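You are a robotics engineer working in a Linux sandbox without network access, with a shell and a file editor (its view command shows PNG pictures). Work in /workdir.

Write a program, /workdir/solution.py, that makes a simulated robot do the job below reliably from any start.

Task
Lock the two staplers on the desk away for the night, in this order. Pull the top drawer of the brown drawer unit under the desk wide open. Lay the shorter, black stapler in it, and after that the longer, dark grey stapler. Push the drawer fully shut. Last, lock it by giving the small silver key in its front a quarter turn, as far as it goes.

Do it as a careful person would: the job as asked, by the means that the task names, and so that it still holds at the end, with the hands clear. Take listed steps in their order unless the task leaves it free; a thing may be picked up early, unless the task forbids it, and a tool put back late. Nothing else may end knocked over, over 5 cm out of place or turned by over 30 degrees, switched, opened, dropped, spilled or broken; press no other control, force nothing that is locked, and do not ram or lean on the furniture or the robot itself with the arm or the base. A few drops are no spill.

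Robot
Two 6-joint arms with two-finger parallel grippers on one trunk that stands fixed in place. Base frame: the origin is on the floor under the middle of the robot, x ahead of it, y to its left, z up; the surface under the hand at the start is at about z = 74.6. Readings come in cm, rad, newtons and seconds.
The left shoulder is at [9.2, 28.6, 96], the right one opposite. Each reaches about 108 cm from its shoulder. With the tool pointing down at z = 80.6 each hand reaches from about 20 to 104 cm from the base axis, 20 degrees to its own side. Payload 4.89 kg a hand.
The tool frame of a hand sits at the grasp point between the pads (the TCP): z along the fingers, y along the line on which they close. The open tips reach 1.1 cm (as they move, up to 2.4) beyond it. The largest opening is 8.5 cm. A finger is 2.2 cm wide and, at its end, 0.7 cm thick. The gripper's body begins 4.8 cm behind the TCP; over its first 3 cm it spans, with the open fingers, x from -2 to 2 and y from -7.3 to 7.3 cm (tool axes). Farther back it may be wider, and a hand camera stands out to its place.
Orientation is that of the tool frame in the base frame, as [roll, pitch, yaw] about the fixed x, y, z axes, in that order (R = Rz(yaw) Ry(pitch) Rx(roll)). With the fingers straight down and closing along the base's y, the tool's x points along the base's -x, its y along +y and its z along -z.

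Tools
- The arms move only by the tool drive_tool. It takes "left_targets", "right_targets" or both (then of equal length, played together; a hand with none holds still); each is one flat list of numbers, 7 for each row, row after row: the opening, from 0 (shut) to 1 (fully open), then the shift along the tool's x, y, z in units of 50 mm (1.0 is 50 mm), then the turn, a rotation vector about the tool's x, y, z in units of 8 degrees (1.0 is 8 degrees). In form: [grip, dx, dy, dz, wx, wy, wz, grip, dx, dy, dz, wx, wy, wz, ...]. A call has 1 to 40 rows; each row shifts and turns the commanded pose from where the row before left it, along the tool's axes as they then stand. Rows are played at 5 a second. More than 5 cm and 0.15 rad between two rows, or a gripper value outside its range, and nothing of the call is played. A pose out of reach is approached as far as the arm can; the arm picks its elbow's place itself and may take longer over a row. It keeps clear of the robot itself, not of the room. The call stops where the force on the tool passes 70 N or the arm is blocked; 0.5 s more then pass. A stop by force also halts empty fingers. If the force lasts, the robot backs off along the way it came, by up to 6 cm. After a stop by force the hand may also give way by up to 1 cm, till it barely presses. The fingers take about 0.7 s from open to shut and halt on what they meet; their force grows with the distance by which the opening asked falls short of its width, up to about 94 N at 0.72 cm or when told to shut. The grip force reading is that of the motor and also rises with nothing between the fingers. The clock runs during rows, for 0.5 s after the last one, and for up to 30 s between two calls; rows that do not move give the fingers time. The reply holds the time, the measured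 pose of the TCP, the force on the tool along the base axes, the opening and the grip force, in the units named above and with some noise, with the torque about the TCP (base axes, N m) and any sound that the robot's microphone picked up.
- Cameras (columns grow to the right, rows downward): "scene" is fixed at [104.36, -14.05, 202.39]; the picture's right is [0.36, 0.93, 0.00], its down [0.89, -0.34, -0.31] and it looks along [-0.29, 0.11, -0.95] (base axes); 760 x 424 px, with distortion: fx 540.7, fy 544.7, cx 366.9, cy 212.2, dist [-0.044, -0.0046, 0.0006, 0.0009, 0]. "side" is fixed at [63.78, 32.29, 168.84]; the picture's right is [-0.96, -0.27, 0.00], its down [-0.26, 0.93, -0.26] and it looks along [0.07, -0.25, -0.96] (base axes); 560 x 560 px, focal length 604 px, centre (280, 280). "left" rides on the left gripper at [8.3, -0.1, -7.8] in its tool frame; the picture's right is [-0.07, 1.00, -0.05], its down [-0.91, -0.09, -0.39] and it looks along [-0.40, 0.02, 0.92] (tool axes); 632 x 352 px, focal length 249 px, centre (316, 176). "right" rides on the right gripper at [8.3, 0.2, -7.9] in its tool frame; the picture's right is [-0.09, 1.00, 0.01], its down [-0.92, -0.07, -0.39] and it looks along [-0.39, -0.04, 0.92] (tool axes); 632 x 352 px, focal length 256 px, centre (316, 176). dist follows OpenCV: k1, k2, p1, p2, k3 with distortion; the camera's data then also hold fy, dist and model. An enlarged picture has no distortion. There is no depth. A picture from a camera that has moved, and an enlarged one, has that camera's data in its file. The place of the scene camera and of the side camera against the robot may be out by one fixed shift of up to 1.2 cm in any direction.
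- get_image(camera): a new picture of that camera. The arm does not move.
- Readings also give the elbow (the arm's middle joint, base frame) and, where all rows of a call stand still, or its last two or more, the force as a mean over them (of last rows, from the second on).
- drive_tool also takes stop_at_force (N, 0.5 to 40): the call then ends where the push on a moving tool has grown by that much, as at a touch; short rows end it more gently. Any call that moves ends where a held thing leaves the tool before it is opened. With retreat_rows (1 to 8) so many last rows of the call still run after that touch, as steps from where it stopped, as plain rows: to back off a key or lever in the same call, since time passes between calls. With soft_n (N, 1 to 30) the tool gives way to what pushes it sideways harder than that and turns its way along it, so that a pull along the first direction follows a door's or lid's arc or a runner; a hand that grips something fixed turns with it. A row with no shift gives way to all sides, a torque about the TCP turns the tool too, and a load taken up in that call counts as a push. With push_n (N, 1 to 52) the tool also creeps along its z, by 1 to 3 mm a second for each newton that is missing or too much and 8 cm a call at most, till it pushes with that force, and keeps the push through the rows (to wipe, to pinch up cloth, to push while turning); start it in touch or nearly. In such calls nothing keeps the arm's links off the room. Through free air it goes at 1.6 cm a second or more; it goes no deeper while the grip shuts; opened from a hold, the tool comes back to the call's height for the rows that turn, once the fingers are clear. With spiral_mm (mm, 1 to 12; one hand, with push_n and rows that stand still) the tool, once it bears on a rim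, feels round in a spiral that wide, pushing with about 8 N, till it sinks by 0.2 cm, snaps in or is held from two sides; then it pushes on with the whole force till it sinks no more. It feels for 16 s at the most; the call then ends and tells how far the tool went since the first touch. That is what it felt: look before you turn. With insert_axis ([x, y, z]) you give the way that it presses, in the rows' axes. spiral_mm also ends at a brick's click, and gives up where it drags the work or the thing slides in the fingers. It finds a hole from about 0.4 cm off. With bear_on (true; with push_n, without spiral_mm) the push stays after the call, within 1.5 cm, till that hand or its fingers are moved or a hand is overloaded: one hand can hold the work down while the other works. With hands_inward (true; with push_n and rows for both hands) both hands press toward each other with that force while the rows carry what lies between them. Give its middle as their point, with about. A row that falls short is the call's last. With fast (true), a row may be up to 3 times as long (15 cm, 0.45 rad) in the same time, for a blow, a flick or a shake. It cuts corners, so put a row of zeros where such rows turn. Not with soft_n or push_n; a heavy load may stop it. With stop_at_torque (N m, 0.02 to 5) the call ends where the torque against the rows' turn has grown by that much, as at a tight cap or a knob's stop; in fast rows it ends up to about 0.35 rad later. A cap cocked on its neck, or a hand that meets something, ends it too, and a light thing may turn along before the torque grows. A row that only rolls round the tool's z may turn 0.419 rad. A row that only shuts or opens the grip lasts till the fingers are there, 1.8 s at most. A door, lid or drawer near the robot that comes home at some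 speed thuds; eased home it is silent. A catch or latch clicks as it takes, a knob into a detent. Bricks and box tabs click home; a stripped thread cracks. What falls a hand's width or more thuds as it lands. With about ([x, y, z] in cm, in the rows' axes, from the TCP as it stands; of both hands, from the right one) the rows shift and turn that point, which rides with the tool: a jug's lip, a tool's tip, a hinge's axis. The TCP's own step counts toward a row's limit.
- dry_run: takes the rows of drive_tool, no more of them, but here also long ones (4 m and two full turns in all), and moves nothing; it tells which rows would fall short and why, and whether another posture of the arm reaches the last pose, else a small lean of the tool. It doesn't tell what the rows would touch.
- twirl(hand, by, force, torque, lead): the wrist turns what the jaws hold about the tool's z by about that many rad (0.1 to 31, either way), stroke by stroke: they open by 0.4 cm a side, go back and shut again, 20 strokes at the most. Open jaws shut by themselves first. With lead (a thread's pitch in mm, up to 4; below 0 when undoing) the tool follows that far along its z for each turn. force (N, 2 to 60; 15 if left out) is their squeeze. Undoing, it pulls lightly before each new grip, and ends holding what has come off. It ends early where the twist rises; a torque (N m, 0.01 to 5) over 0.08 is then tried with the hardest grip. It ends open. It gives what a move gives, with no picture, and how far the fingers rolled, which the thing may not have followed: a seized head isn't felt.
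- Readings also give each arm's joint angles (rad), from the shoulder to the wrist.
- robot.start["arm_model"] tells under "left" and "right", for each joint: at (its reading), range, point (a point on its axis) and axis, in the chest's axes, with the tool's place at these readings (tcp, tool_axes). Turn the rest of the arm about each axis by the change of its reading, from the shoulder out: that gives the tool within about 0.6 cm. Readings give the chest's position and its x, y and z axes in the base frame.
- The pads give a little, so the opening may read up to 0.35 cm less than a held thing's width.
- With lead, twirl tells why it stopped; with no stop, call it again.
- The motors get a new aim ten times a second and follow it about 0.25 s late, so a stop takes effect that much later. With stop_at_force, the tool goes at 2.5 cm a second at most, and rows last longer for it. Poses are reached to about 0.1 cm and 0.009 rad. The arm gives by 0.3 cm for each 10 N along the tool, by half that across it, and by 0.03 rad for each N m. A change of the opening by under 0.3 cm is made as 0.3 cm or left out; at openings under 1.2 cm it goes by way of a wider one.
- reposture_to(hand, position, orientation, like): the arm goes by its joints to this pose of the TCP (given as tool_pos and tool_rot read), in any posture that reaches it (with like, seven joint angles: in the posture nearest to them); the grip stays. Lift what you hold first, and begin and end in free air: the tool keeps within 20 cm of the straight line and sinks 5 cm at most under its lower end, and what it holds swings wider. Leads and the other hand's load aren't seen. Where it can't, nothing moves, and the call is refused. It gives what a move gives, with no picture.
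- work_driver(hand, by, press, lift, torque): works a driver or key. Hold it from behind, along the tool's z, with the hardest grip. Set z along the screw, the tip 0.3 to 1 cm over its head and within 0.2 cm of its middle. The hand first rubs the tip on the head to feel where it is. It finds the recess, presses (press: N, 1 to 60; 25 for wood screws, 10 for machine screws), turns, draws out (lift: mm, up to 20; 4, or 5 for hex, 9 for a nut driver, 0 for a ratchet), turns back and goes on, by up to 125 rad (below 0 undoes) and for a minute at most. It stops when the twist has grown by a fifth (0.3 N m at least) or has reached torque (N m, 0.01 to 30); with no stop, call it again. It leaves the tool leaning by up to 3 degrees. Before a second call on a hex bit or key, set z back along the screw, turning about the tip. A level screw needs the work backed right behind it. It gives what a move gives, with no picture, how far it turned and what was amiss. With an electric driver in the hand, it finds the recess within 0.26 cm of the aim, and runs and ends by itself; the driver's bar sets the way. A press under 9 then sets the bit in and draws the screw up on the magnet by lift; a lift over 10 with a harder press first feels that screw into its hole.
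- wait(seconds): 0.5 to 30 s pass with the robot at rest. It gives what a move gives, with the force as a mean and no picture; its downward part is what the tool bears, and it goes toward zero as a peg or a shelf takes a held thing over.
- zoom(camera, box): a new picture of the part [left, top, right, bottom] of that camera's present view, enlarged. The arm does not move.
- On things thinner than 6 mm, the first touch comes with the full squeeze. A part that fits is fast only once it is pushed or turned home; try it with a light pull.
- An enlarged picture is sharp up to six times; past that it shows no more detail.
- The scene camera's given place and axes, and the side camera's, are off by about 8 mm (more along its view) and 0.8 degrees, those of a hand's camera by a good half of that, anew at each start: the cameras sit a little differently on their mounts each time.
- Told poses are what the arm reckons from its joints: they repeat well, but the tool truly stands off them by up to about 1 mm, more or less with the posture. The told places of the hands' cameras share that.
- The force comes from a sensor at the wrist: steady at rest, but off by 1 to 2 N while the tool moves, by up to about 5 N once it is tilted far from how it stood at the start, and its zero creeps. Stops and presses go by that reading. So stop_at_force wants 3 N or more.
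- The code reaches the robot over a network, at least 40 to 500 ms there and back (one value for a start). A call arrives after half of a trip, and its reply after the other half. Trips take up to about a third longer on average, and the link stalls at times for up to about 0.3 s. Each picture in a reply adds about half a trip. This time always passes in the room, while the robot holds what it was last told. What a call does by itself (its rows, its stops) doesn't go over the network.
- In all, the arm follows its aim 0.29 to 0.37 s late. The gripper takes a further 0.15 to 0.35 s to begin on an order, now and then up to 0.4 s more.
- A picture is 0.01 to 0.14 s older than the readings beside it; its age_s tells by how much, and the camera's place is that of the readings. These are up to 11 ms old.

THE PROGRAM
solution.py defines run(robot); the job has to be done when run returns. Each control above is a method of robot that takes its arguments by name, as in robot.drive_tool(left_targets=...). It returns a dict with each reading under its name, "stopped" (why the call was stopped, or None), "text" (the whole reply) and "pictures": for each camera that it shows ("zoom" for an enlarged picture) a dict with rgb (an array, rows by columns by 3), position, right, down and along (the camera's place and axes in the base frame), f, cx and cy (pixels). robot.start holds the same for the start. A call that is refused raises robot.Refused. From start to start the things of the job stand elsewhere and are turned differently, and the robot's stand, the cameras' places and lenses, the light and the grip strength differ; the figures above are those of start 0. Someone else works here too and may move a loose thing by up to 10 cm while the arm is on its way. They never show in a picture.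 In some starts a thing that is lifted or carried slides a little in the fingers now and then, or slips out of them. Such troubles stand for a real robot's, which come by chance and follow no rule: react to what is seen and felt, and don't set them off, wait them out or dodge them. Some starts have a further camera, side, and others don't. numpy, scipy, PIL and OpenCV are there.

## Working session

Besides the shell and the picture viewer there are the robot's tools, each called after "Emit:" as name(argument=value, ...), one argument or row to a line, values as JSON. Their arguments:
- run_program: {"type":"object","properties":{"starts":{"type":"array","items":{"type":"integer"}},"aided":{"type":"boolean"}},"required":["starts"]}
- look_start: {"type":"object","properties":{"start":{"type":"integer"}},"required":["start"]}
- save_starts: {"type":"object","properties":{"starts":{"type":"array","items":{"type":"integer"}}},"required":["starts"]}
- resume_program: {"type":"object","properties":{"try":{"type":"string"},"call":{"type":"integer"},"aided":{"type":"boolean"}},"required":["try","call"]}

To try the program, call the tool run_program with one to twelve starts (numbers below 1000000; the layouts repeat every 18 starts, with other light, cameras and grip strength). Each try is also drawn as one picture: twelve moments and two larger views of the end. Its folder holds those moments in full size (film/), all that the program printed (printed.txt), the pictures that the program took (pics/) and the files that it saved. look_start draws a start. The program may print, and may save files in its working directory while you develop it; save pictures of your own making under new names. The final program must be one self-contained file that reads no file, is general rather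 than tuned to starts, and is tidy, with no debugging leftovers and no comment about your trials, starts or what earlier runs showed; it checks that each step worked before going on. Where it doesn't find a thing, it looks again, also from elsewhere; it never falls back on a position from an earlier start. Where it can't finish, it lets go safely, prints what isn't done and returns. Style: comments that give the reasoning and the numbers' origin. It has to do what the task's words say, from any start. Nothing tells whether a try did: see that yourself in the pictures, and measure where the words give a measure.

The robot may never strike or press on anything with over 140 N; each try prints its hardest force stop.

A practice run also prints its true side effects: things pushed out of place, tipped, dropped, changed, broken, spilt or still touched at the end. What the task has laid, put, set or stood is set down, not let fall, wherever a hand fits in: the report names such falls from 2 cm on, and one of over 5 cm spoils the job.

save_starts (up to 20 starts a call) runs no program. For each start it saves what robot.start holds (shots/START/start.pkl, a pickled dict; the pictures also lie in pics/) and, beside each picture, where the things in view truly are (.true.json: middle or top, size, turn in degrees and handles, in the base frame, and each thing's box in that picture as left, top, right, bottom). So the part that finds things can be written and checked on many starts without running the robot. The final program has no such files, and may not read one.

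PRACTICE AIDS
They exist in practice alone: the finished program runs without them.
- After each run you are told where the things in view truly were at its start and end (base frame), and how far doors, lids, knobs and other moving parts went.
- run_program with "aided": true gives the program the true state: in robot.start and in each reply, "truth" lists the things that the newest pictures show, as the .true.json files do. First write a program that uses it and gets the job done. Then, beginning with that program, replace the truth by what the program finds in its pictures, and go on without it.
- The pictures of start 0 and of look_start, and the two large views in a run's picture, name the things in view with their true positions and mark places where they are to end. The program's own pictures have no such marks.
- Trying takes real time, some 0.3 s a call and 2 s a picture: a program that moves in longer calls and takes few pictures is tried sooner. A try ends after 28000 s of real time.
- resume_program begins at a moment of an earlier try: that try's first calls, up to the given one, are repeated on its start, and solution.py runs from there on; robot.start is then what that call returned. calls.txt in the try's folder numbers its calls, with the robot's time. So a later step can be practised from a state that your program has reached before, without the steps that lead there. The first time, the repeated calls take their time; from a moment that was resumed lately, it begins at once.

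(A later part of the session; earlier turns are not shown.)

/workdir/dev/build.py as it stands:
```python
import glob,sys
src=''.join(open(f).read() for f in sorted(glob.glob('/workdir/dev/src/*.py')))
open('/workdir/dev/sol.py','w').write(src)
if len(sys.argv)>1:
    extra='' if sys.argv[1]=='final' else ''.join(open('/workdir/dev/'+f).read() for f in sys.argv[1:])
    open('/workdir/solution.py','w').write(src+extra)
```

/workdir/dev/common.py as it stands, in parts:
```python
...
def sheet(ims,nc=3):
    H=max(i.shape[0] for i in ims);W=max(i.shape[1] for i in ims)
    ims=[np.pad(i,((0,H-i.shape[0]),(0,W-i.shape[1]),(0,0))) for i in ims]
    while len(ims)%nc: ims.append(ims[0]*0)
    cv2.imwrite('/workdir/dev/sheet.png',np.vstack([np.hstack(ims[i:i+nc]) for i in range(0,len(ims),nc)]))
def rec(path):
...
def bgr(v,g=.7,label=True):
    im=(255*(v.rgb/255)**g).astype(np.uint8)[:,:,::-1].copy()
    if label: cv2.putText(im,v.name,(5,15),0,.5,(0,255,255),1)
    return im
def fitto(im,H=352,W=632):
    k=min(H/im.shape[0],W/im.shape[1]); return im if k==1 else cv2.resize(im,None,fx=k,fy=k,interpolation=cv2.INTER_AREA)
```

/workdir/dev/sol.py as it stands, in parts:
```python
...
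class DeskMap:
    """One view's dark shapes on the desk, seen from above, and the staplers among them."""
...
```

```bash
cd /workdir/dev; cat src/e_stapler.py; cat sh.py common.py; grep -n "pic" ../runs/010_start65/log.txt | tail -30
```

```text
# ---------------------------------------------------------------- the staplers

@dataclass(frozen=True)
class Kind:
    """A stapler's build, measured in close pictures; x runs from its middle to its nose."""
    name: str
    grip: float      # what the opening reads with the lever's sides between the pads
    heel: float      # what it reads with base and lever between them, at the hinge
    hinge: float     # x of the hinge
    upright: tuple   # corners of its convex hull as (x, half the width, height)
    lying: tuple     # the same when it lies on either side

    @property
    def size(self):
        """Half the length, half the width, and the height."""
        return np.abs(self.upright).max(0)


BLACK = Kind("black stapler", grip=3.15, heel=4.1, hinge=-4.7,
             upright=((-5.7, 1.6, 0), (4.8, 1.7, 0), (5.7, 1.0, 0.5),
                      (-5.4, 1.45, 4.0), (4.5, 1.4, 5.2), (5.5, 0.9, 4.8)),
             lying=((-5.7, 1.9, 0), (5.0, 2.6, 0.3), (5.7, 2.4, 1.7),
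                    (-5.7, 1.7, 3.2), (-4.2, 2.05, 3.0), (5.0, 2.6, 3.0)))
GREY = Kind("grey stapler", grip=3.88, heel=4.35, hinge=-5.7,
            upright=((-6.7, 2.0, 0), (5.8, 2.1, 0), (6.8, 1.2, 0.5), (-6.9, 1.7, 3.4),
                     (-4.0, 1.7, 4.8), (4.8, 1.6, 5.7), (5.7, 1.95, 4.8)),
            lying=((-6.9, 1.9, 0), (5.6, 2.85, 0.3), (6.6, 2.7, 2.0),
                   (-6.9, 1.7, 3.8), (-4.0, 2.35, 3.6), (5.6, 2.85, 3.6)))


@dataclass
class Stapler:
    kind: Kind
    place: np.ndarray     # the point of the desk under its middle
    yaw: float
    lying: bool = False   # on its side, as after a fall
    score: float = 0.0
    fresh: bool = True    # seen in the newest pictures

    @property
    def pose(self):
        """Level axes at its place, with x toward its nose."""
        return Pose(self.place, spin(Z, self.yaw))

    def hull(self):
        """Its hull's corners in the axes of its pose."""
        half = np.array(self.kind.lying if self.lying else self.kind.upright)
        return np.vstack([half, half * (1, -1, 1)])

    def box(self):
        return Box(self.hull().min(0), self.hull().max(0), self.pose)

    def footprint(self):
        """Points about a centimetre apart all through it, 2 cm over the ground."""
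        long, wide, _ = self.kind.size - 0.5
        return self.pose.out(np.mgrid[-long:long:12j, -wide:wide:4j, 2:3].reshape(3, -1).T)

    def gap_to(self, points):
        return self.box().distance(points).min(initial=np.inf)

    def shift_to(self, other):
        """How far its ends lie from those of another sighting, whichever is the nose."""
        ends = [s.pose.out(np.outer((-1, 1), self.kind.size[0] * X)) for s in (self, other)]
        return min(np.linalg.norm(ends[0] - ends[1][::way], axis=1).max() for way in (1, -1))


class DeskMap:
    """One view's dark shapes on the desk, seen from above, and the staplers among them."""

    CELL = 0.2
    HEIGHT = 2.7   # of the map's plane over the desk: half a stapler, for the least parallax

    def __init__(self, view, frame):
        self.view, self.frame = view, frame
        self.corner = np.array([DESK_BACK - 5, DESK_END + 6, DESK_TOP + self.HEIGHT])
        self.eye = frame.into(view.camera.p) - self.corner
        x, y = np.mgrid[:DESK_EDGE + 3 - self.corner[0]:self.CELL, :140:self.CELL]
        grid = frame.out(np.stack([x, y, 0 * x], axis=-1) + self.corner)
        self.unhidden, pixels = view.shows(grid), view.pixels(grid)
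        wood, warmth = (cv2.GaussianBlur(sample(image, pixels), (0, 0), 0.7)
                        for image in (view.woodness(), view.warmth(1.0)))
        # The bare desk's level is what is left when all smaller than a stapler is closed over.
        bare_wood, bare_warmth = (self.morph(cv2.medianBlur(image, 5), cv2.MORPH_CLOSE, 14)
                                  for image in (wood, warmth))
        # Where a stapler mirrors the window it is less dark, but bluish.
        dark = wood < np.where(warmth < bare_warmth - 0.12, 0.65, 0.47) * np.maximum(bare_wood, 50)
        self.seen = self.unhidden & ~self.floor(x + self.corner[0], y, self.unhidden * np.where(dark, 1, -1))
        # Highlights and the open jaw leave holes in the shapes; pens and print are thinner than a stapler.
        dark = self.morph((dark & self.seen).astype(np.uint8), cv2.MORPH_CLOSE, 2.4)
        self.dark = (self.morph(dark, cv2.MORPH_OPEN, 1.2) > 0) & self.seen

    def floor(self, x, y, darkness):
        """The cells beyond the desk's edge, which a far camera's error shifts by some cm."""
        most, floor = 0, x > x.max()
        for slope in np.arange(-3, 3.1, 0.5) * DEG:
            rows = np.maximum((x - DESK_EDGE + 8 + slope * (y - 70)) / self.CELL, 0).astype(int)
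            beyond = np.cumsum(np.bincount(rows.ravel(), darkness.ravel())[:0:-1])[::-1]
            if beyond.max() > most:
                most, floor = beyond.max(), rows > max(beyond.argmax() - 2, 0)
        return floor

    def morph(self, image, operation, size):
        return cv2.morphologyEx(image, operation, np.ones([round(size / self.CELL) | 1] * 2, np.uint8))

    def covers(self, stapler):
        """Whether the view would show the stapler if it stood there."""
        return self.view.shows(stapler.pose.out(stapler.hull())).mean() > 0.85

    def confirms(self, stapler):
        """Whether its footprint is mostly dark: a check that also holds in close, slanting views."""
        cells = (self.frame.into(stapler.footprint()) - self.corner)[:, :2] / self.CELL
        dark, seen = (map_coordinates(mask, cells.T, order=0).sum() for mask in (self.dark, self.seen))
        return dark >= seen / 2

    def jaw_at_nose(self, stapler):
        """Whether a lying one is the right way round: the jaw has twice the solid tail's contrast or more."""
        long, wide, _ = stapler.kind.size
        x, y = np.mgrid[long - 2.5:long - 0.5:7j, -1:1:15j]
        ends = [np.stack([end * x, y, np.full_like(x, 1.3 * wide)], axis=-1) for end in (1, -1)]
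        nose, tail = np.abs(np.diff(sample(self.view.rgb[..., 1], self.view.pixels(stapler.pose.out(ends)))))
        return nose.mean() > tail.mean()

    def scored(self, stapler):
        """The stapler with its score: the overlap over the union of its outline and the dark."""
        points = self.frame.into(stapler.pose.out(stapler.hull())) - self.corner
        rays = points - self.eye
        cells = (self.eye - rays * self.eye[2] / np.minimum(rays[:, 2:], -1))[:, :2] / self.CELL
        lo = np.clip(cells.min(0) - 6, 0, self.dark.shape).astype(int)
        hi = np.clip(cells.max(0) + 7, 0, self.dark.shape).astype(int)
        if (hi - lo).min() < 5:
            return replace(stapler, score=0.0)
        outline = cv2.convexHull((16 * (cells - lo)[:, ::-1]).astype(np.int32))
        zones = np.zeros(hi - lo, np.uint8)
        cv2.polylines(zones, [outline], True, 1, thickness=10, shift=4)   # a rim of 1 cm
        cv2.fillConvexPoly(zones, outline, 2, shift=4)
        window = np.s_[lo[0]:hi[0], lo[1]:hi[1]]
        _, rim, overlap = np.bincount(zones[self.dark[window]], minlength=3)
        shown = np.count_nonzero(zones[self.seen[window]] == 2)
        # Hidden cells count half against it, so that a glimpse does not pass for a stapler.
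        whole = cv2.contourArea(outline) / 16**2 + 5 * cv2.arcLength(outline, True) / 16 + np.pi * 5**2
        hidden = max(whole - np.count_nonzero(zones[self.unhidden[window]]), 0)
        overhang = np.count_nonzero(zones[self.unhidden[window]] == 2) - shown   # against the dark floor
        return replace(stapler, score=overlap / (shown + rim + hidden / 2 + overhang / 4 + 1))

    def refined(self, stapler):
        """Climb to the best score nearby, in ever smaller steps."""
        best = self.scored(stapler)
        for step in (0.8, 0.4, 0.2, 0.1):
            while True:
                axes = best.pose.R
                trial = max((self.scored(replace(best, place=best.place + axes @ (dx, dy, 0),
                                                 yaw=best.yaw + turn / 5))
                             for dx, dy, turn in step * np.vstack([np.eye(3), -np.eye(3)])), key=score)
                if trial.score <= best.score:
                    break
                best = trial
        return best

    def candidates(self, kind):
        """The best few fits of one kind to each dark shape of about the right size."""
        count, labels, stats, _ = cv2.connectedComponentsWithStats(self.dark.astype(np.uint8))
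        found = []
        for label in range(1, count):
            if not 20 < stats[label, cv2.CC_STAT_AREA] * self.CELL**2 < 300:   # half of one to both
                continue
            core = self.morph((labels == label).astype(np.uint8), cv2.MORPH_ERODE, 1.2)
            seeds = [self.scored(Stapler(kind, self.frame.out(self.corner + (*xy, -self.HEIGHT)), yaw))
                     for xy in np.argwhere(core[::6, ::6]) * 6 * self.CELL
                     for yaw in np.arange(0, 180, 20) * DEG]
            for _ in range(3):
                seeds = [seed for seed in seeds if seed.score > 0.45]
                if not seeds:
                    break
                top = max(seeds, key=score)
                seeds = [seed for seed in seeds if seed.shift_to(top) > 4]
                top = self.refined(top)
                found += [self.refined(replace(top, yaw=top.yaw + flip, lying=lying))
                          for flip in (0, np.pi) for lying in (False, True)]
        return [stapler for stapler in found if self.frame.into(stapler.place)[0] > DESK_BACK + 3
                and (not stapler.lying or self.jaw_at_nose(stapler))]


def score(stapler):
    """A sighting's merit. A stapler stands upright unless the picture clearly says otherwise."""
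    return stapler.score - 0.05 * stapler.lying


def likeliest(sightings):
    """The sightings that explain the pictures best: one of each kind at most, not in one place."""
    def worth(choice):
        if len(choice) == 2 and choice[0].gap_to(choice[1].footprint()) < -0.7:
            return -1
        return sum(score(stapler) - 0.65 for stapler in choice)   # in full view they score 0.8 to 0.95

    choices = product(*([None] + [s for s in sightings if s.kind is kind] for kind in (BLACK, GREY)))
    return max(([stapler for stapler in choice if stapler] for choice in choices), key=worth)



def things_in_drawer(view, unit):
    """Points, a centimetre apart, of all that lies in the open drawer.

    Its floor is as dark as the staplers but quite plain, so they show by their edges.
    """
    cell, inside = 0.2, INSIDE_HALF - 1
    x, y = np.mgrid[FRONT_X - 6:unit.opening + FRONT_X - FRONT_THICK - 1:cell, -inside:inside:cell]
    floor = np.stack([x, y, np.full_like(x, DRAWER_FLOOR + 1)], axis=-1)
    # A point is seen if its ray comes in clear of the drawer's rim and of the unit's top.
    eye = unit.frame.into(view.camera.p)
    rim = floor + (eye - floor) * (FRONT_TOP - DRAWER_FLOOR) / (eye[2] - DRAWER_FLOOR)
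    seen = (np.abs(rim[..., 1]) < inside) & (rim[..., 0] > FRONT_X + 0.8) & (rim[..., 0] < x.max())
    points = unit.frame.out(floor)
    shade = cv2.GaussianBlur(sample(view.rgb.mean(-1), view.pixels(points)), (0, 0), 1)
    edges = np.hypot(*np.gradient(shade)) > 0.05 * np.median(shade)
    things = (edges & seen & view.shows(points)).astype(np.uint8)
    for operation, size in ((cv2.MORPH_CLOSE, 17), (cv2.MORPH_OPEN, 9)):   # 3.4 and 1.8 cm
        things = cv2.morphologyEx(things, operation, np.ones((size, size), np.uint8), borderValue=0)
    return points[::5, ::5][things[::5, ::5] > 0]
from common import *
V=rec(sys.argv[1]); sel=sys.argv[3:]
sheet([fitto(bgr(v)) for i,v in enumerate(V) if not sel or str(i) in sel or any(s in v.name for s in sel if not s.isdigit())],int(sys.argv[2]))
import pickle,json,sys,numpy as np,glob,os,cv2
np.set_printoptions(precision=2,suppress=True,linewidth=200)
def starts(): return sorted(int(x) for x in os.listdir('/workdir/shots'))
def load(s):
    d=pickle.load(open(f'/workdir/shots/{s}/start.pkl','rb'))
    T={t['name']:t for t in json.load(open(f'/workdir/shots/{s}/pics/000_scene.true.json'))['things']}
    return d,T
def frame(T):
    """origin top handle (z=desk top); a out of drawer, u left"""
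    D=T['top drawer'];K=T['drawer key']
    ax=np.array(D['axis'],float); ax/=np.linalg.norm(ax)
    h=np.array(D['handles'][0])-ax*D['now']
    u=np.array([ax[1],-ax[0],0])
    return h,ax,u
def project(p,X):
    X=np.asarray(X,float)-p['position']
    z=X@p['along']; x=X@p['right']/z; y=X@p['down']/z
    if 'dist' in p and p['dist'] is not None:
        k1,k2,p1,p2,k3=p['dist']; r2=np.minimum(x*x+y*y,1.5); k=1+k1*r2+k2*r2**2+k3*r2**3
        x,y=x*k+2*p1*x*y+p2*(r2+2*x*x),y*k+p1*(r2+2*y*y)+2*p2*x*y
    uv=np.stack([p['cx']+p['f']*x,p['cy']+p.get('fy',p['f'])*y],-1)
    uv[z<=0]=-1e4
    return uv
def ortho(p,G):
    uv=project(p,G).astype(np.float32)-0.5
    H,W=p['rgb'].shape[:2]
    ok=(uv[...,0]>=0)&(uv[...,0]<=W-1)&(uv[...,1]>=0)&(uv[...,1]<=H-1)
    return cv2.remap(p['rgb'],uv[...,0],uv[...,1],cv2.INTER_LINEAR),ok
def true_frame(T):
    import sol
    D=T['top drawer']; K=T['drawer key']
    # the axis has two digits only: the lock's offset from the handle adds to it
    h,ax,u=frame(T); return sol.Pose(h,sol.spin(sol.Z,sol.heading(ax)))
def run_views(path,start,names=None,skip=()):
    import sol
    d,_=load(start); arms=[sol.Arm(d,h) for h in('left','right')]; out=[]
    for p in pickle.load(open(path+'/pics.pkl','rb')):
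        if names and p['name'] not in names: continue
        for a in arms: a.read(p['read'])
        v=sol.View(p,arms); v.name=p['name']; v.T=p['T']; out.append(v)
    return out
def draw_unit(U,v,warm,op,reach=.4):
    im=(255*(v.rgb/255)**.6).astype(np.uint8)[:,:,::-1].copy(); e,parts=U.edges(v,op); P=U.place(e[:,0],parts,op)
    for p in v.pixels(P[v.shows(P)]): cv2.circle(im,tuple(np.round(p).astype(int)),1,(0,0,255),-1)
    for p in U.match(v,warm,op,reach)['pixels']: cv2.circle(im,tuple(np.round(p).astype(int)),1,(0,255,0),-1)
    return im
def sheet(ims,nc=3):
    H=max(i.shape[0] for i in ims);W=max(i.shape[1] for i in ims)
    ims=[np.pad(i,((0,H-i.shape[0]),(0,W-i.shape[1]),(0,0))) for i in ims]
    while len(ims)%nc: ims.append(ims[0]*0)
    cv2.imwrite('/workdir/dev/sheet.png',np.vstack([np.hstack(ims[i:i+nc]) for i in range(0,len(ims),nc)]))
def rec(path):
    import sol
    P,d=pickle.load(open(glob.glob('/workdir/runs/%s*'%path)[0]+'/pics.pkl','rb')); arms=[sol.Arm(d,h) for h in('left','right')]; out=[]
    for p in P:
        for a in arms: a.read(p['read'])
        v=sol.View(p,arms); v.name=p['name']; v.T=p['T']; v.cam=p['cam']; v.u=u=p['unit']; v.known=p['known']; v.read=p['read']
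        if u:
            v.F=sol.Pose(u['origin'],sol.spin(sol.Z,u['yaw']))
            if v.cam=='left': v.correct(u['mount'])
        out.append(v)
    return out
def bgr(v,g=.7,label=True):
    im=(255*(v.rgb/255)**g).astype(np.uint8)[:,:,::-1].copy()
    if label: cv2.putText(im,v.name,(5,15),0,.5,(0,255,255),1)
    return im
def fitto(im,H=352,W=632):
    k=min(H/im.shape[0],W/im.shape[1]); return im if k==1 else cv2.resize(im,None,fx=k,fy=k,interpolation=cv2.INTER_AREA)
93:   pic 32 stow.take.desk_map left
101:   pic 33 stow.carry._look2.look.desk_map scene
102:   pic 34 stow.carry._look2.look.desk_map right
103:   pic 35 stow.carry._look2.look.desk_map left
104:   pic 36 stow.carry._look2.look.desk_map side
108:   pic 37 stow.aim._look2.look.desk_map left
111:   pic 38 stow.take.desk_map left
113:   pic 39 stow.take.desk_map left
119:   pic 40 stow.carry._look2.look.desk_map scene
120:   pic 41 stow.carry._look2.look.desk_map right
121:   pic 42 stow.carry._look2.look.desk_map left
122:   pic 43 stow.carry._look2.look.desk_map side
126:   pic 44 stow.aim._look2.look.desk_map left
129:   pic 45 stow.aim._look2.look.desk_map left
132:   pic 46 stow.aim._look2.look.desk_map left
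135:   pic 47 stow.aim._look2.look.desk_map left
138:   pic 48 stow.aim._look2.look.desk_map left
141:   pic 49 stow.aim._look2.look.desk_map left
144:   pic 50 stow.aim._look2.look.desk_map left
147:   pic 51 stow.aim._look2.look.desk_map left
150:   pic 52 stow.aim._look2.look.desk_map left
153:   pic 53 stow.aim._look2.look.desk_map left
156:   pic 54 stow.aim._look2.look.desk_map left
159:   pic 55 stow.aim._look2.look.desk_map left
162:   pic 56 stow.aim._look2.look.desk_map left
165:   pic 57 stow.aim._look2.look.desk_map left
168:   pic 58 stow.aim._look2.look.desk_map left
171:   pic 59 stow.aim._look2.look.desk_map left
174:   pic 60 stow.aim._look2.look.desk_map left
177:   pic 61 stow.aim._look2.look.desk_map left
```

```bash
cd /workdir; grep -E "aim|take|carry|seen" runs/010_start78/log.txt | grep -v "   pic" | sed -e 's/stow\.//; s/  */ /g; s/ F \[.*\] w/ w/' | cut -c1-130 | tail -90; cat runs/010_start78/printed.txt | tail
```

```text
81.5 carry.set_down.move l 13 p [13.96 -5.2 1.33] w 3.15 
88.8 carry.set_down.move l 36 p [14.04 -5.13 -4.64] w 3.15 stopped in row 33 (left hand): the force on the tool changed by as much
90.5 carry.set_down.grip l 1 p [14.05 -5.12 -4.64] w 5.71 
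94.4 carry.set_down.reach.move l 15 p [13.88 -5.12 31.27] w 5.71 
97.3 aim.plan.park.overhead.go.travel l 9 p [20.94 -0. 45.27] w 5.71 
102.1 aim.go.travel r 18 p [-10.14 69.85 35.84] w 8.5 
 seen grey 0.95 [-10.25 71.71] 79;
106.4 take.move r 14 p [-10.31 71.77 29.06] w 8.5 
110.1 take.move r 12 p [-10.25 71.73 23.07] w 8.5 
112.5 take.reach.move r 5 p [-10.21 71.73 35.14] w 8.5 
116.8 aim.plan.park.overhead.go.travel r 17 p [-16.75 124.93 45.39] w 8.5 
121.5 aim.go.travel r 17 p [-10.21 71.71 34.97] w 8.5 
 seen grey 0.95 [-10.13 71.78] 78;
125.4 take.move r 12 p [-10.15 71.76 29.07] w 8.5 
129.2 take.move r 12 p [-10.13 71.79 23.09] w 8.5 
131.5 take.reach.move r 5 p [-10.16 71.78 35.15] w 8.5 
135.7 aim.plan.park.overhead.go.travel r 17 p [-16.81 124.96 45.18] w 8.5 
141.2 aim.go.travel r 17 p [-10.35 71.81 35.12] w 8.5 
 seen grey 0.95 [-10.13 71.78] 78;
146.1 take.move r 13 p [-10.09 71.63 29.19] w 8.5 
150.0 take.move r 13 p [-10.14 71.83 23.09] w 8.5 
152.3 take.reach.move r 5 p [-10.12 71.8 35.04] w 8.5 
156.7 aim.plan.park.overhead.go.travel r 17 p [-16.72 124.94 45.49] w 8.5 
161.2 aim.go.travel r 17 p [-10.09 71.81 34.76] w 8.5 
 seen grey 0.94 [-10.17 71.79] 79;
165.1 take.move r 12 p [-10.2 71.88 29.15] w 8.5 
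169.0 take.move r 13 p [-10.21 71.71 23.08] w 8.5 
171.3 take.reach.move r 5 p [-10.1 71.87 35.02] w 8.5 
175.6 aim.plan.park.overhead.go.travel r 17 p [-16.73 124.94 45.5 ] w 8.5 
180.2 aim.go.travel r 17 p [-10.15 71.74 34.97] w 8.5 
 seen grey 0.95 [-10.13 71.78] 78;
184.0 take.move r 12 p [-10.2 71.72 29.18] w 8.5 
188.0 take.move r 13 p [-10.27 71.78 23.02] w 8.5 
190.5 take.reach.move r 5 p [-10.05 71.87 35.18] w 8.5 
194.9 aim.plan.park.overhead.go.travel r 17 p [-16.82 124.96 45.35] w 8.5 
200.2 aim.go.travel r 17 p [-10.3 71.76 35.18] w 8.5 
 seen grey 0.95 [-10.13 71.78] 78;
205.2 take.move r 13 p [-10.09 71.77 29.05] w 8.5 
208.9 take.move r 12 p [-10.12 71.75 23.07] w 8.5 
211.3 take.reach.move r 5 p [-10.17 71.74 35.09] w 8.5 
215.6 aim.plan.park.overhead.go.travel r 17 p [-16.68 124.96 45.47] w 8.5 
220.2 aim.go.travel r 17 p [-10.29 71.77 34.95] w 8.5 
 seen grey 0.94 [-10.17 71.79] 78;
224.1 take.move r 12 p [-10.21 71.83 29.08] w 8.5 
227.8 take.move r 12 p [-10.15 71.82 23.05] w 8.5 
230.2 take.reach.move r 5 p [-10.17 71.77 35.13] w 8.5 
234.4 aim.plan.park.overhead.go.travel r 17 p [-16.57 125.03 45.23] w 8.5 
239.0 aim.go.travel r 17 p [-10.24 71.8 34.74] w 8.5 
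 seen grey 0.95 [-10.17 71.79] 78;
242.9 take.move r 12 p [-10.21 71.8 29.15] w 8.5 
246.9 take.move r 13 p [-10.22 71.82 23.06] w 8.5 
249.3 take.reach.move r 5 p [-10.1 71.83 35.07] w 8.5 
253.5 aim.plan.park.overhead.go.travel r 17 p [-16.6 124.96 45.3 ] w 8.5 
258.9 aim.go.travel r 17 p [-10.21 71.88 34.97] w 8.5 
 seen grey 0.95 [-10.16 71.79] 78;
263.7 take.move r 12 p [-10.13 71.68 29.09] w 8.5 
267.5 take.move r 12 p [-10.04 71.82 23.11] w 8.5 
269.8 take.reach.move r 5 p [-10.13 71.85 35.09] w 8.5 
274.1 aim.plan.park.overhead.go.travel r 17 p [-16.67 124.97 45.25] w 8.5 
278.8 aim.go.travel r 17 p [-10.11 71.77 34.87] w 8.5 
 seen grey 0.94 [-10.22 71.72] 77;
282.7 take.move r 12 p [-10.25 71.71 29.15] w 8.5 
286.6 take.move r 13 p [-10.27 71.66 23. ] w 8.5 
289.1 take.reach.move r 5 p [-10.23 71.71 35.16] w 8.5 
293.5 aim.plan.park.overhead.go.travel r 17 p [-16.66 125.08 45.2 ] w 8.5 
298.9 aim.go.travel r 17 p [-10.23 71.75 35.08] w 8.5 
 seen grey 0.94 [-10.03 71.76] 78;
303.7 take.move r 12 p [-9.93 71.67 29.11] w 8.5 
307.6 take.move r 13 p [-10.08 71.85 23.14] w 8.5 
310.2 take.grip r 1 p [-10.08 71.86 23.17] w 3.92 
311.3 carry r 1 p [-10.01 71.76 26.02] w 3.92 
314.7 carry r 13 p [-18.9 49.95 26.11] w 3.92 
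319.2 carry.set_down.move r 22 p [-19. 49.97 23.18] w 3.92 stopped in row 18 (right hand): the force on the tool changed by as muc
320.9 carry.set_down.grip r 1 p [-19. 49.97 23.18] w 6.4 
322.6 carry.set_down.reach.move r 4 p [-18.96 50.03 31.26] w 6.4 
329.3 aim.plan.park.overhead.go.travel r 29 p [-16.48 124.97 45.34] w 6.4 
330.9 aim.grip l 1 p [20.92 -0.02 45.32] w 8.5 
335.3 aim.go.travel l 17 p [-13.93 50.26 34.57] w 8.5 
 seen grey 0.93 [-19.77 49.81] 5;
339.5 take.move l 13 p [-14.67 50.17 28.53] w 8.5 
343.5 take.move l 13 p [-17.84 49.94 23.27] w 8.5 
345.8 take.grip l 1 p [-17.86 49.94 23.32] w 3.99 
347.0 carry l 2 p [-17.76 49.99 26.36] w 3.99 
349.3 carry l 7 p [-15.09 37.42 26.35] w 3.95 
352.9 carry l 13 p [-8.94 12.97 26.39] w 3.95 
356.6 carry l 14 p [13.98 4.98 26.28] w 3.95 
360.0 carry.set_down.move l 13 p [13.87 4.93 1.46] w 3.95 
367.5 carry.set_down.move l 37 p [13.99 4.98 -4.67] w 3.95 stopped in row 34 (left hand): the force on the tool changed by as much
369.1 carry.set_down.grip l 1 p [13.97 4.98 -4.67] w 6.44 
373.0 carry.set_down.reach.move l 15 p [14.02 5.03 31.22] w 6.44 
Trying to lay in the grey stapler: the grey stapler is still not in the drawer.
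Done: both staplers lie in the top drawer, which is shut and locked.
```

```bash
cd /workdir/dev; python3 build.py; python3 sh.py 010_start65 2 42 44 45 46; cp sheet.png s65.png; grep -n "pic" ../runs/010_start78/log.txt | sed -n 18,30p; cat src/a_head.py
```

```text
44:   pic 17 stow.take.desk_map left
55:   pic 18 stow.aim._look2.look.desk_map right
58:   pic 19 stow.take.desk_map right
60:   pic 20 stow.take.desk_map right
64:   pic 21 stow.aim._look2.look.desk_map right
67:   pic 22 stow.take.desk_map right
69:   pic 23 stow.take.desk_map right
73:   pic 24 stow.aim._look2.look.desk_map right
76:   pic 25 stow.take.desk_map right
78:   pic 26 stow.take.desk_map right
82:   pic 27 stow.aim._look2.look.desk_map right
85:   pic 28 stow.take.desk_map right
87:   pic 29 stow.take.desk_map right
"""Lock the two staplers away in the top drawer of the unit under the desk.

The desk's front edge is found in the first pictures. The left hand's camera
then finds the drawer unit under it, and a model of the unit is fitted to
several views. The left hand pulls the drawer out to its stop, lays in the
black and then the grey stapler, pushes the drawer home and turns the key. A
stapler beyond its reach is first brought along the desk by the right hand.
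Every move is planned beforehand on a model of the arms and the furniture.

Lengths are in cm, angles in rad, forces in N. "Unit axes" have their origin in
the middle of the shut top drawer's handle bar: x points out of the front, y to
the right of someone who faces the front, z up.
"""

from contextlib import contextmanager
from dataclasses import dataclass, replace
from itertools import product

import cv2
import numpy as np
from scipy.ndimage import map_coordinates
from scipy.optimize import least_squares
from scipy.spatial.transform import Rotation

X, Y, Z = np.eye(3)
DEG = np.pi / 180

# The furniture's build in unit axes, measured in close pictures and by touch.
HANDLE_HEIGHT = 55.6      # over the floor; a first guess, the fit sets the height
HANDLE_PITCH = 15.0       # from one drawer's handle down to the next
HANDLE_HALF = 8.2         # half the bar's length
BAR_HALF = 0.6            # half the side of the square bar and of its legs
FRONT_X = -2.6            # face of the shut drawers
FRONT_THICK = 1.6
FRONT_LEFT, FRONT_RIGHT = -20.75, 19.4
FRONT_TOP, FRONT_JOINT, FRONT_FOOT = 3.6, -11.3, -50.2   # joint: under the top drawer
UNIT_TOP = 6.8
TRAVEL = 35.0             # length of the drawer's runners
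INSIDE_HALF = 14.0        # half the drawer's inner width
DRAWER_FLOOR = -8.7
LOCK = np.array([-2.6, 14.8, 2.13])   # middle of the round lock plate's face
LOCK_RADIUS = 1.02
BOW_OUT = 2.35            # from the lock plate to the middle of the key's flat bow
DESK_TOP = 19.3
DESK_EDGE = -4.5          # x of the desk's front edge
DESK_END = -21.0          # y of its left end
DESK_BACK = -56.0         # behind this x stand the lamp, a box and other tall things

# The gripper, from the robot's description.
OPEN = 8.5
FINGER_HALF, FINGER_THICK = 1.1, 0.7


class Trouble(Exception):
    """A step did not work; the text says what was seen or felt."""


# ---------------------------------------------------------------- geometry

def normed(v):
    return v / np.linalg.norm(v, axis=-1, keepdims=True)


def wrap(angle):
    return (angle + np.pi) % (2 * np.pi) - np.pi


def heading(v):
    return np.arctan2(v[1], v[0])


def spin(axis, angle):
    return Rotation.from_rotvec(axis * angle).as_matrix()


def pointing(z, x):
    """Axes with z as given and x as near to the given x as can be."""
    x = normed(x - z * (z @ x))
    return np.stack([x, np.cross(z, x), z], axis=1)


class Pose:
    """A place p and axes R (as columns)."""

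    def __init__(self, p=(0, 0, 0), R=np.eye(3)):
        self.p, self.R = np.array(p, float), R

    def __matmul__(self, other):
        return Pose(self.out(other.p), self.R @ other.R)

    def inverse(self):
        return Pose(-self.p @ self.R, self.R.T)

    def out(self, points):
        return np.asarray(points) @ self.R.T + self.p

    def into(self, points):
        return (np.asarray(points) - self.p) @ self.R

    def shifted(self, by):
        return Pose(self.p + by, self.R)

    def back(self, by):
        return self.shifted(-by * self.R[:, 2])

    def turned(self, axis, angle, about):
        turn = spin(axis, angle)
        return Pose(about + turn @ (self.p - about), turn @ self.R)

    def turn_to(self, other):
        """The rotation vector, in this pose's axes, that leads to the other's axes."""
        return Rotation.from_matrix(self.R.T @ other.R).as_rotvec()


def line(corners, step=2.0, turn=0.1):
    """Poses along straight legs through the corners, at most step and turn apart."""
    poses = [corners[0]]
    for a, b in zip(corners, corners[1:]):
        twist = a.turn_to(b)
        count = int(max(np.linalg.norm(b.p - a.p) / step, np.linalg.norm(twist) / turn)) + 1
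        shares = np.arange(1, count + 1)[:, None] / count
        turns = Rotation.from_rotvec(shares * twist).as_matrix()
        poses += [Pose(a.p + s * (b.p - a.p), a.R @ R) for s, R in zip(shares, turns)]
    return poses


class Box:
    """A box from corner lo to corner hi in the axes of a pose."""

    def __init__(self, lo, hi, pose=Pose()):
        self.lo, self.hi, self.pose = np.array(lo, float), np.array(hi, float), pose

    def distance(self, points):
        """Distance to the surface; below zero inside."""
        local = self.pose.into(points)
        over = np.maximum(self.lo - local, local - self.hi)
        return np.linalg.norm(np.maximum(over, 0), axis=-1) + np.minimum(over.max(-1), 0)

    def on_ray(self, eye, points):
        """Whether the rays from the eye through the points meet the box."""
        eye = self.pose.into(eye)
        rays = self.pose.into(points) - eye + 1e-9
        a, b = (self.lo - eye) / rays, (self.hi - eye) / rays
        return np.minimum(a, b).max(-1) < np.maximum(a, b).min(-1)

    def outline(self, eye, spacing):
        """Points on the outline seen from the eye, with the way along it and the way out."""
        middle, half = (self.lo + self.hi) / 2, (self.hi - self.lo) / 2
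        eye = self.pose.into(eye) - middle
        rows = []
        for k, si, sj in product(range(3), (-1, 1), (-1, 1)):
            i, j = (k + 1) % 3, (k + 2) % 3
            # An edge is on the outline where just one of its two faces is seen.
            if (si * eye[i] > half[i]) == (sj * eye[j] > half[j]):
                continue
            along, foot = np.eye(3)[k], np.zeros(3)
            foot[i], foot[j] = si * half[i], sj * half[j]
            outward = normed(np.cross(along, foot - eye))
            outward *= np.sign(outward @ foot)
            count = max(1, round(2 * half[k] / spacing))
            for share in (2 * np.arange(count) + 1) / count - 1:
                rows.append([self.pose.out(middle + foot + share * half[k] * along),
                             self.pose.R @ along, self.pose.R @ outward])
        return np.array(rows).reshape(-1, 3, 3)
```

View /workdir/dev/s65.png

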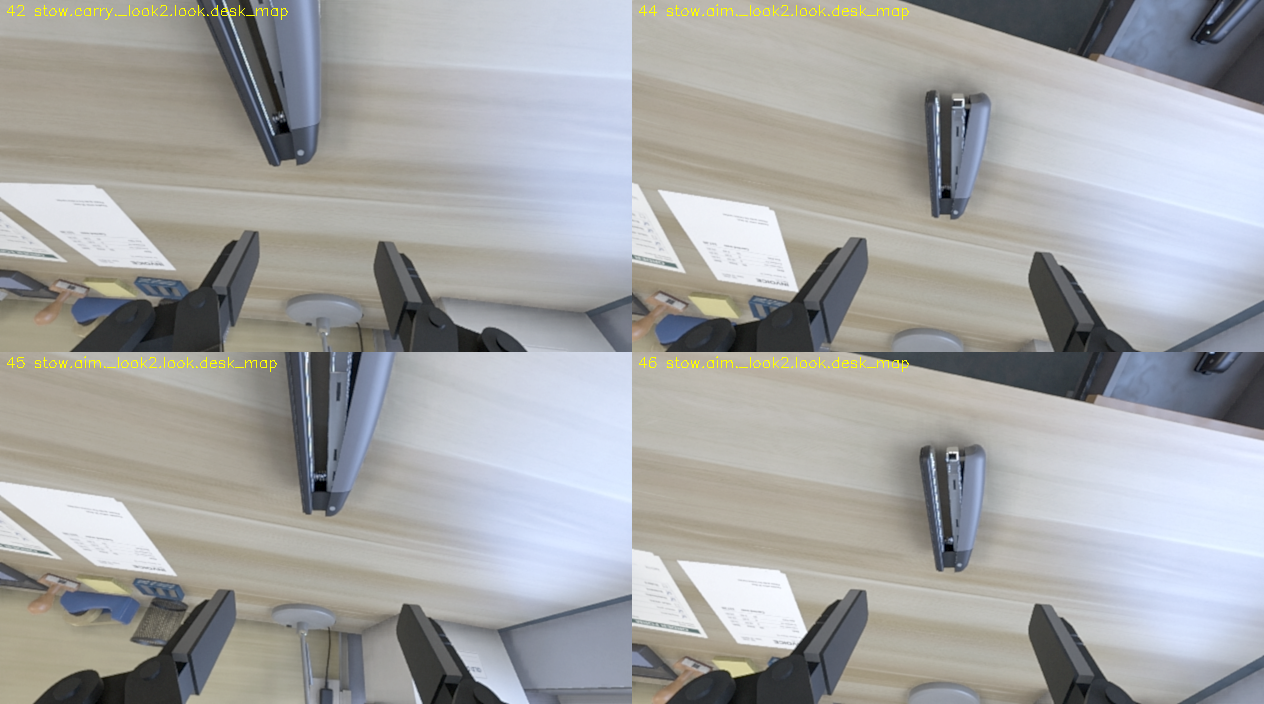

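```bash
cd /workdir/dev; cat > t78.py <<'E'
from common import *
import sol
V=rec('010_start78'); ims=[]
for i in (18,19,20):
    v=V[i]; m=sol.DeskMap(v,v.F)
    im=np.zeros(m.dark.shape+(3,),np.uint8); im[m.unhidden]=(0,0,120); im[m.seen]=(160,160,160); im[m.dark]=(0,0,0)
    ims+= [fitto(bgr(v)), fitto(im)]
sheet(ims,2)
E
python3 t78.py
```

```text
(no output)
```

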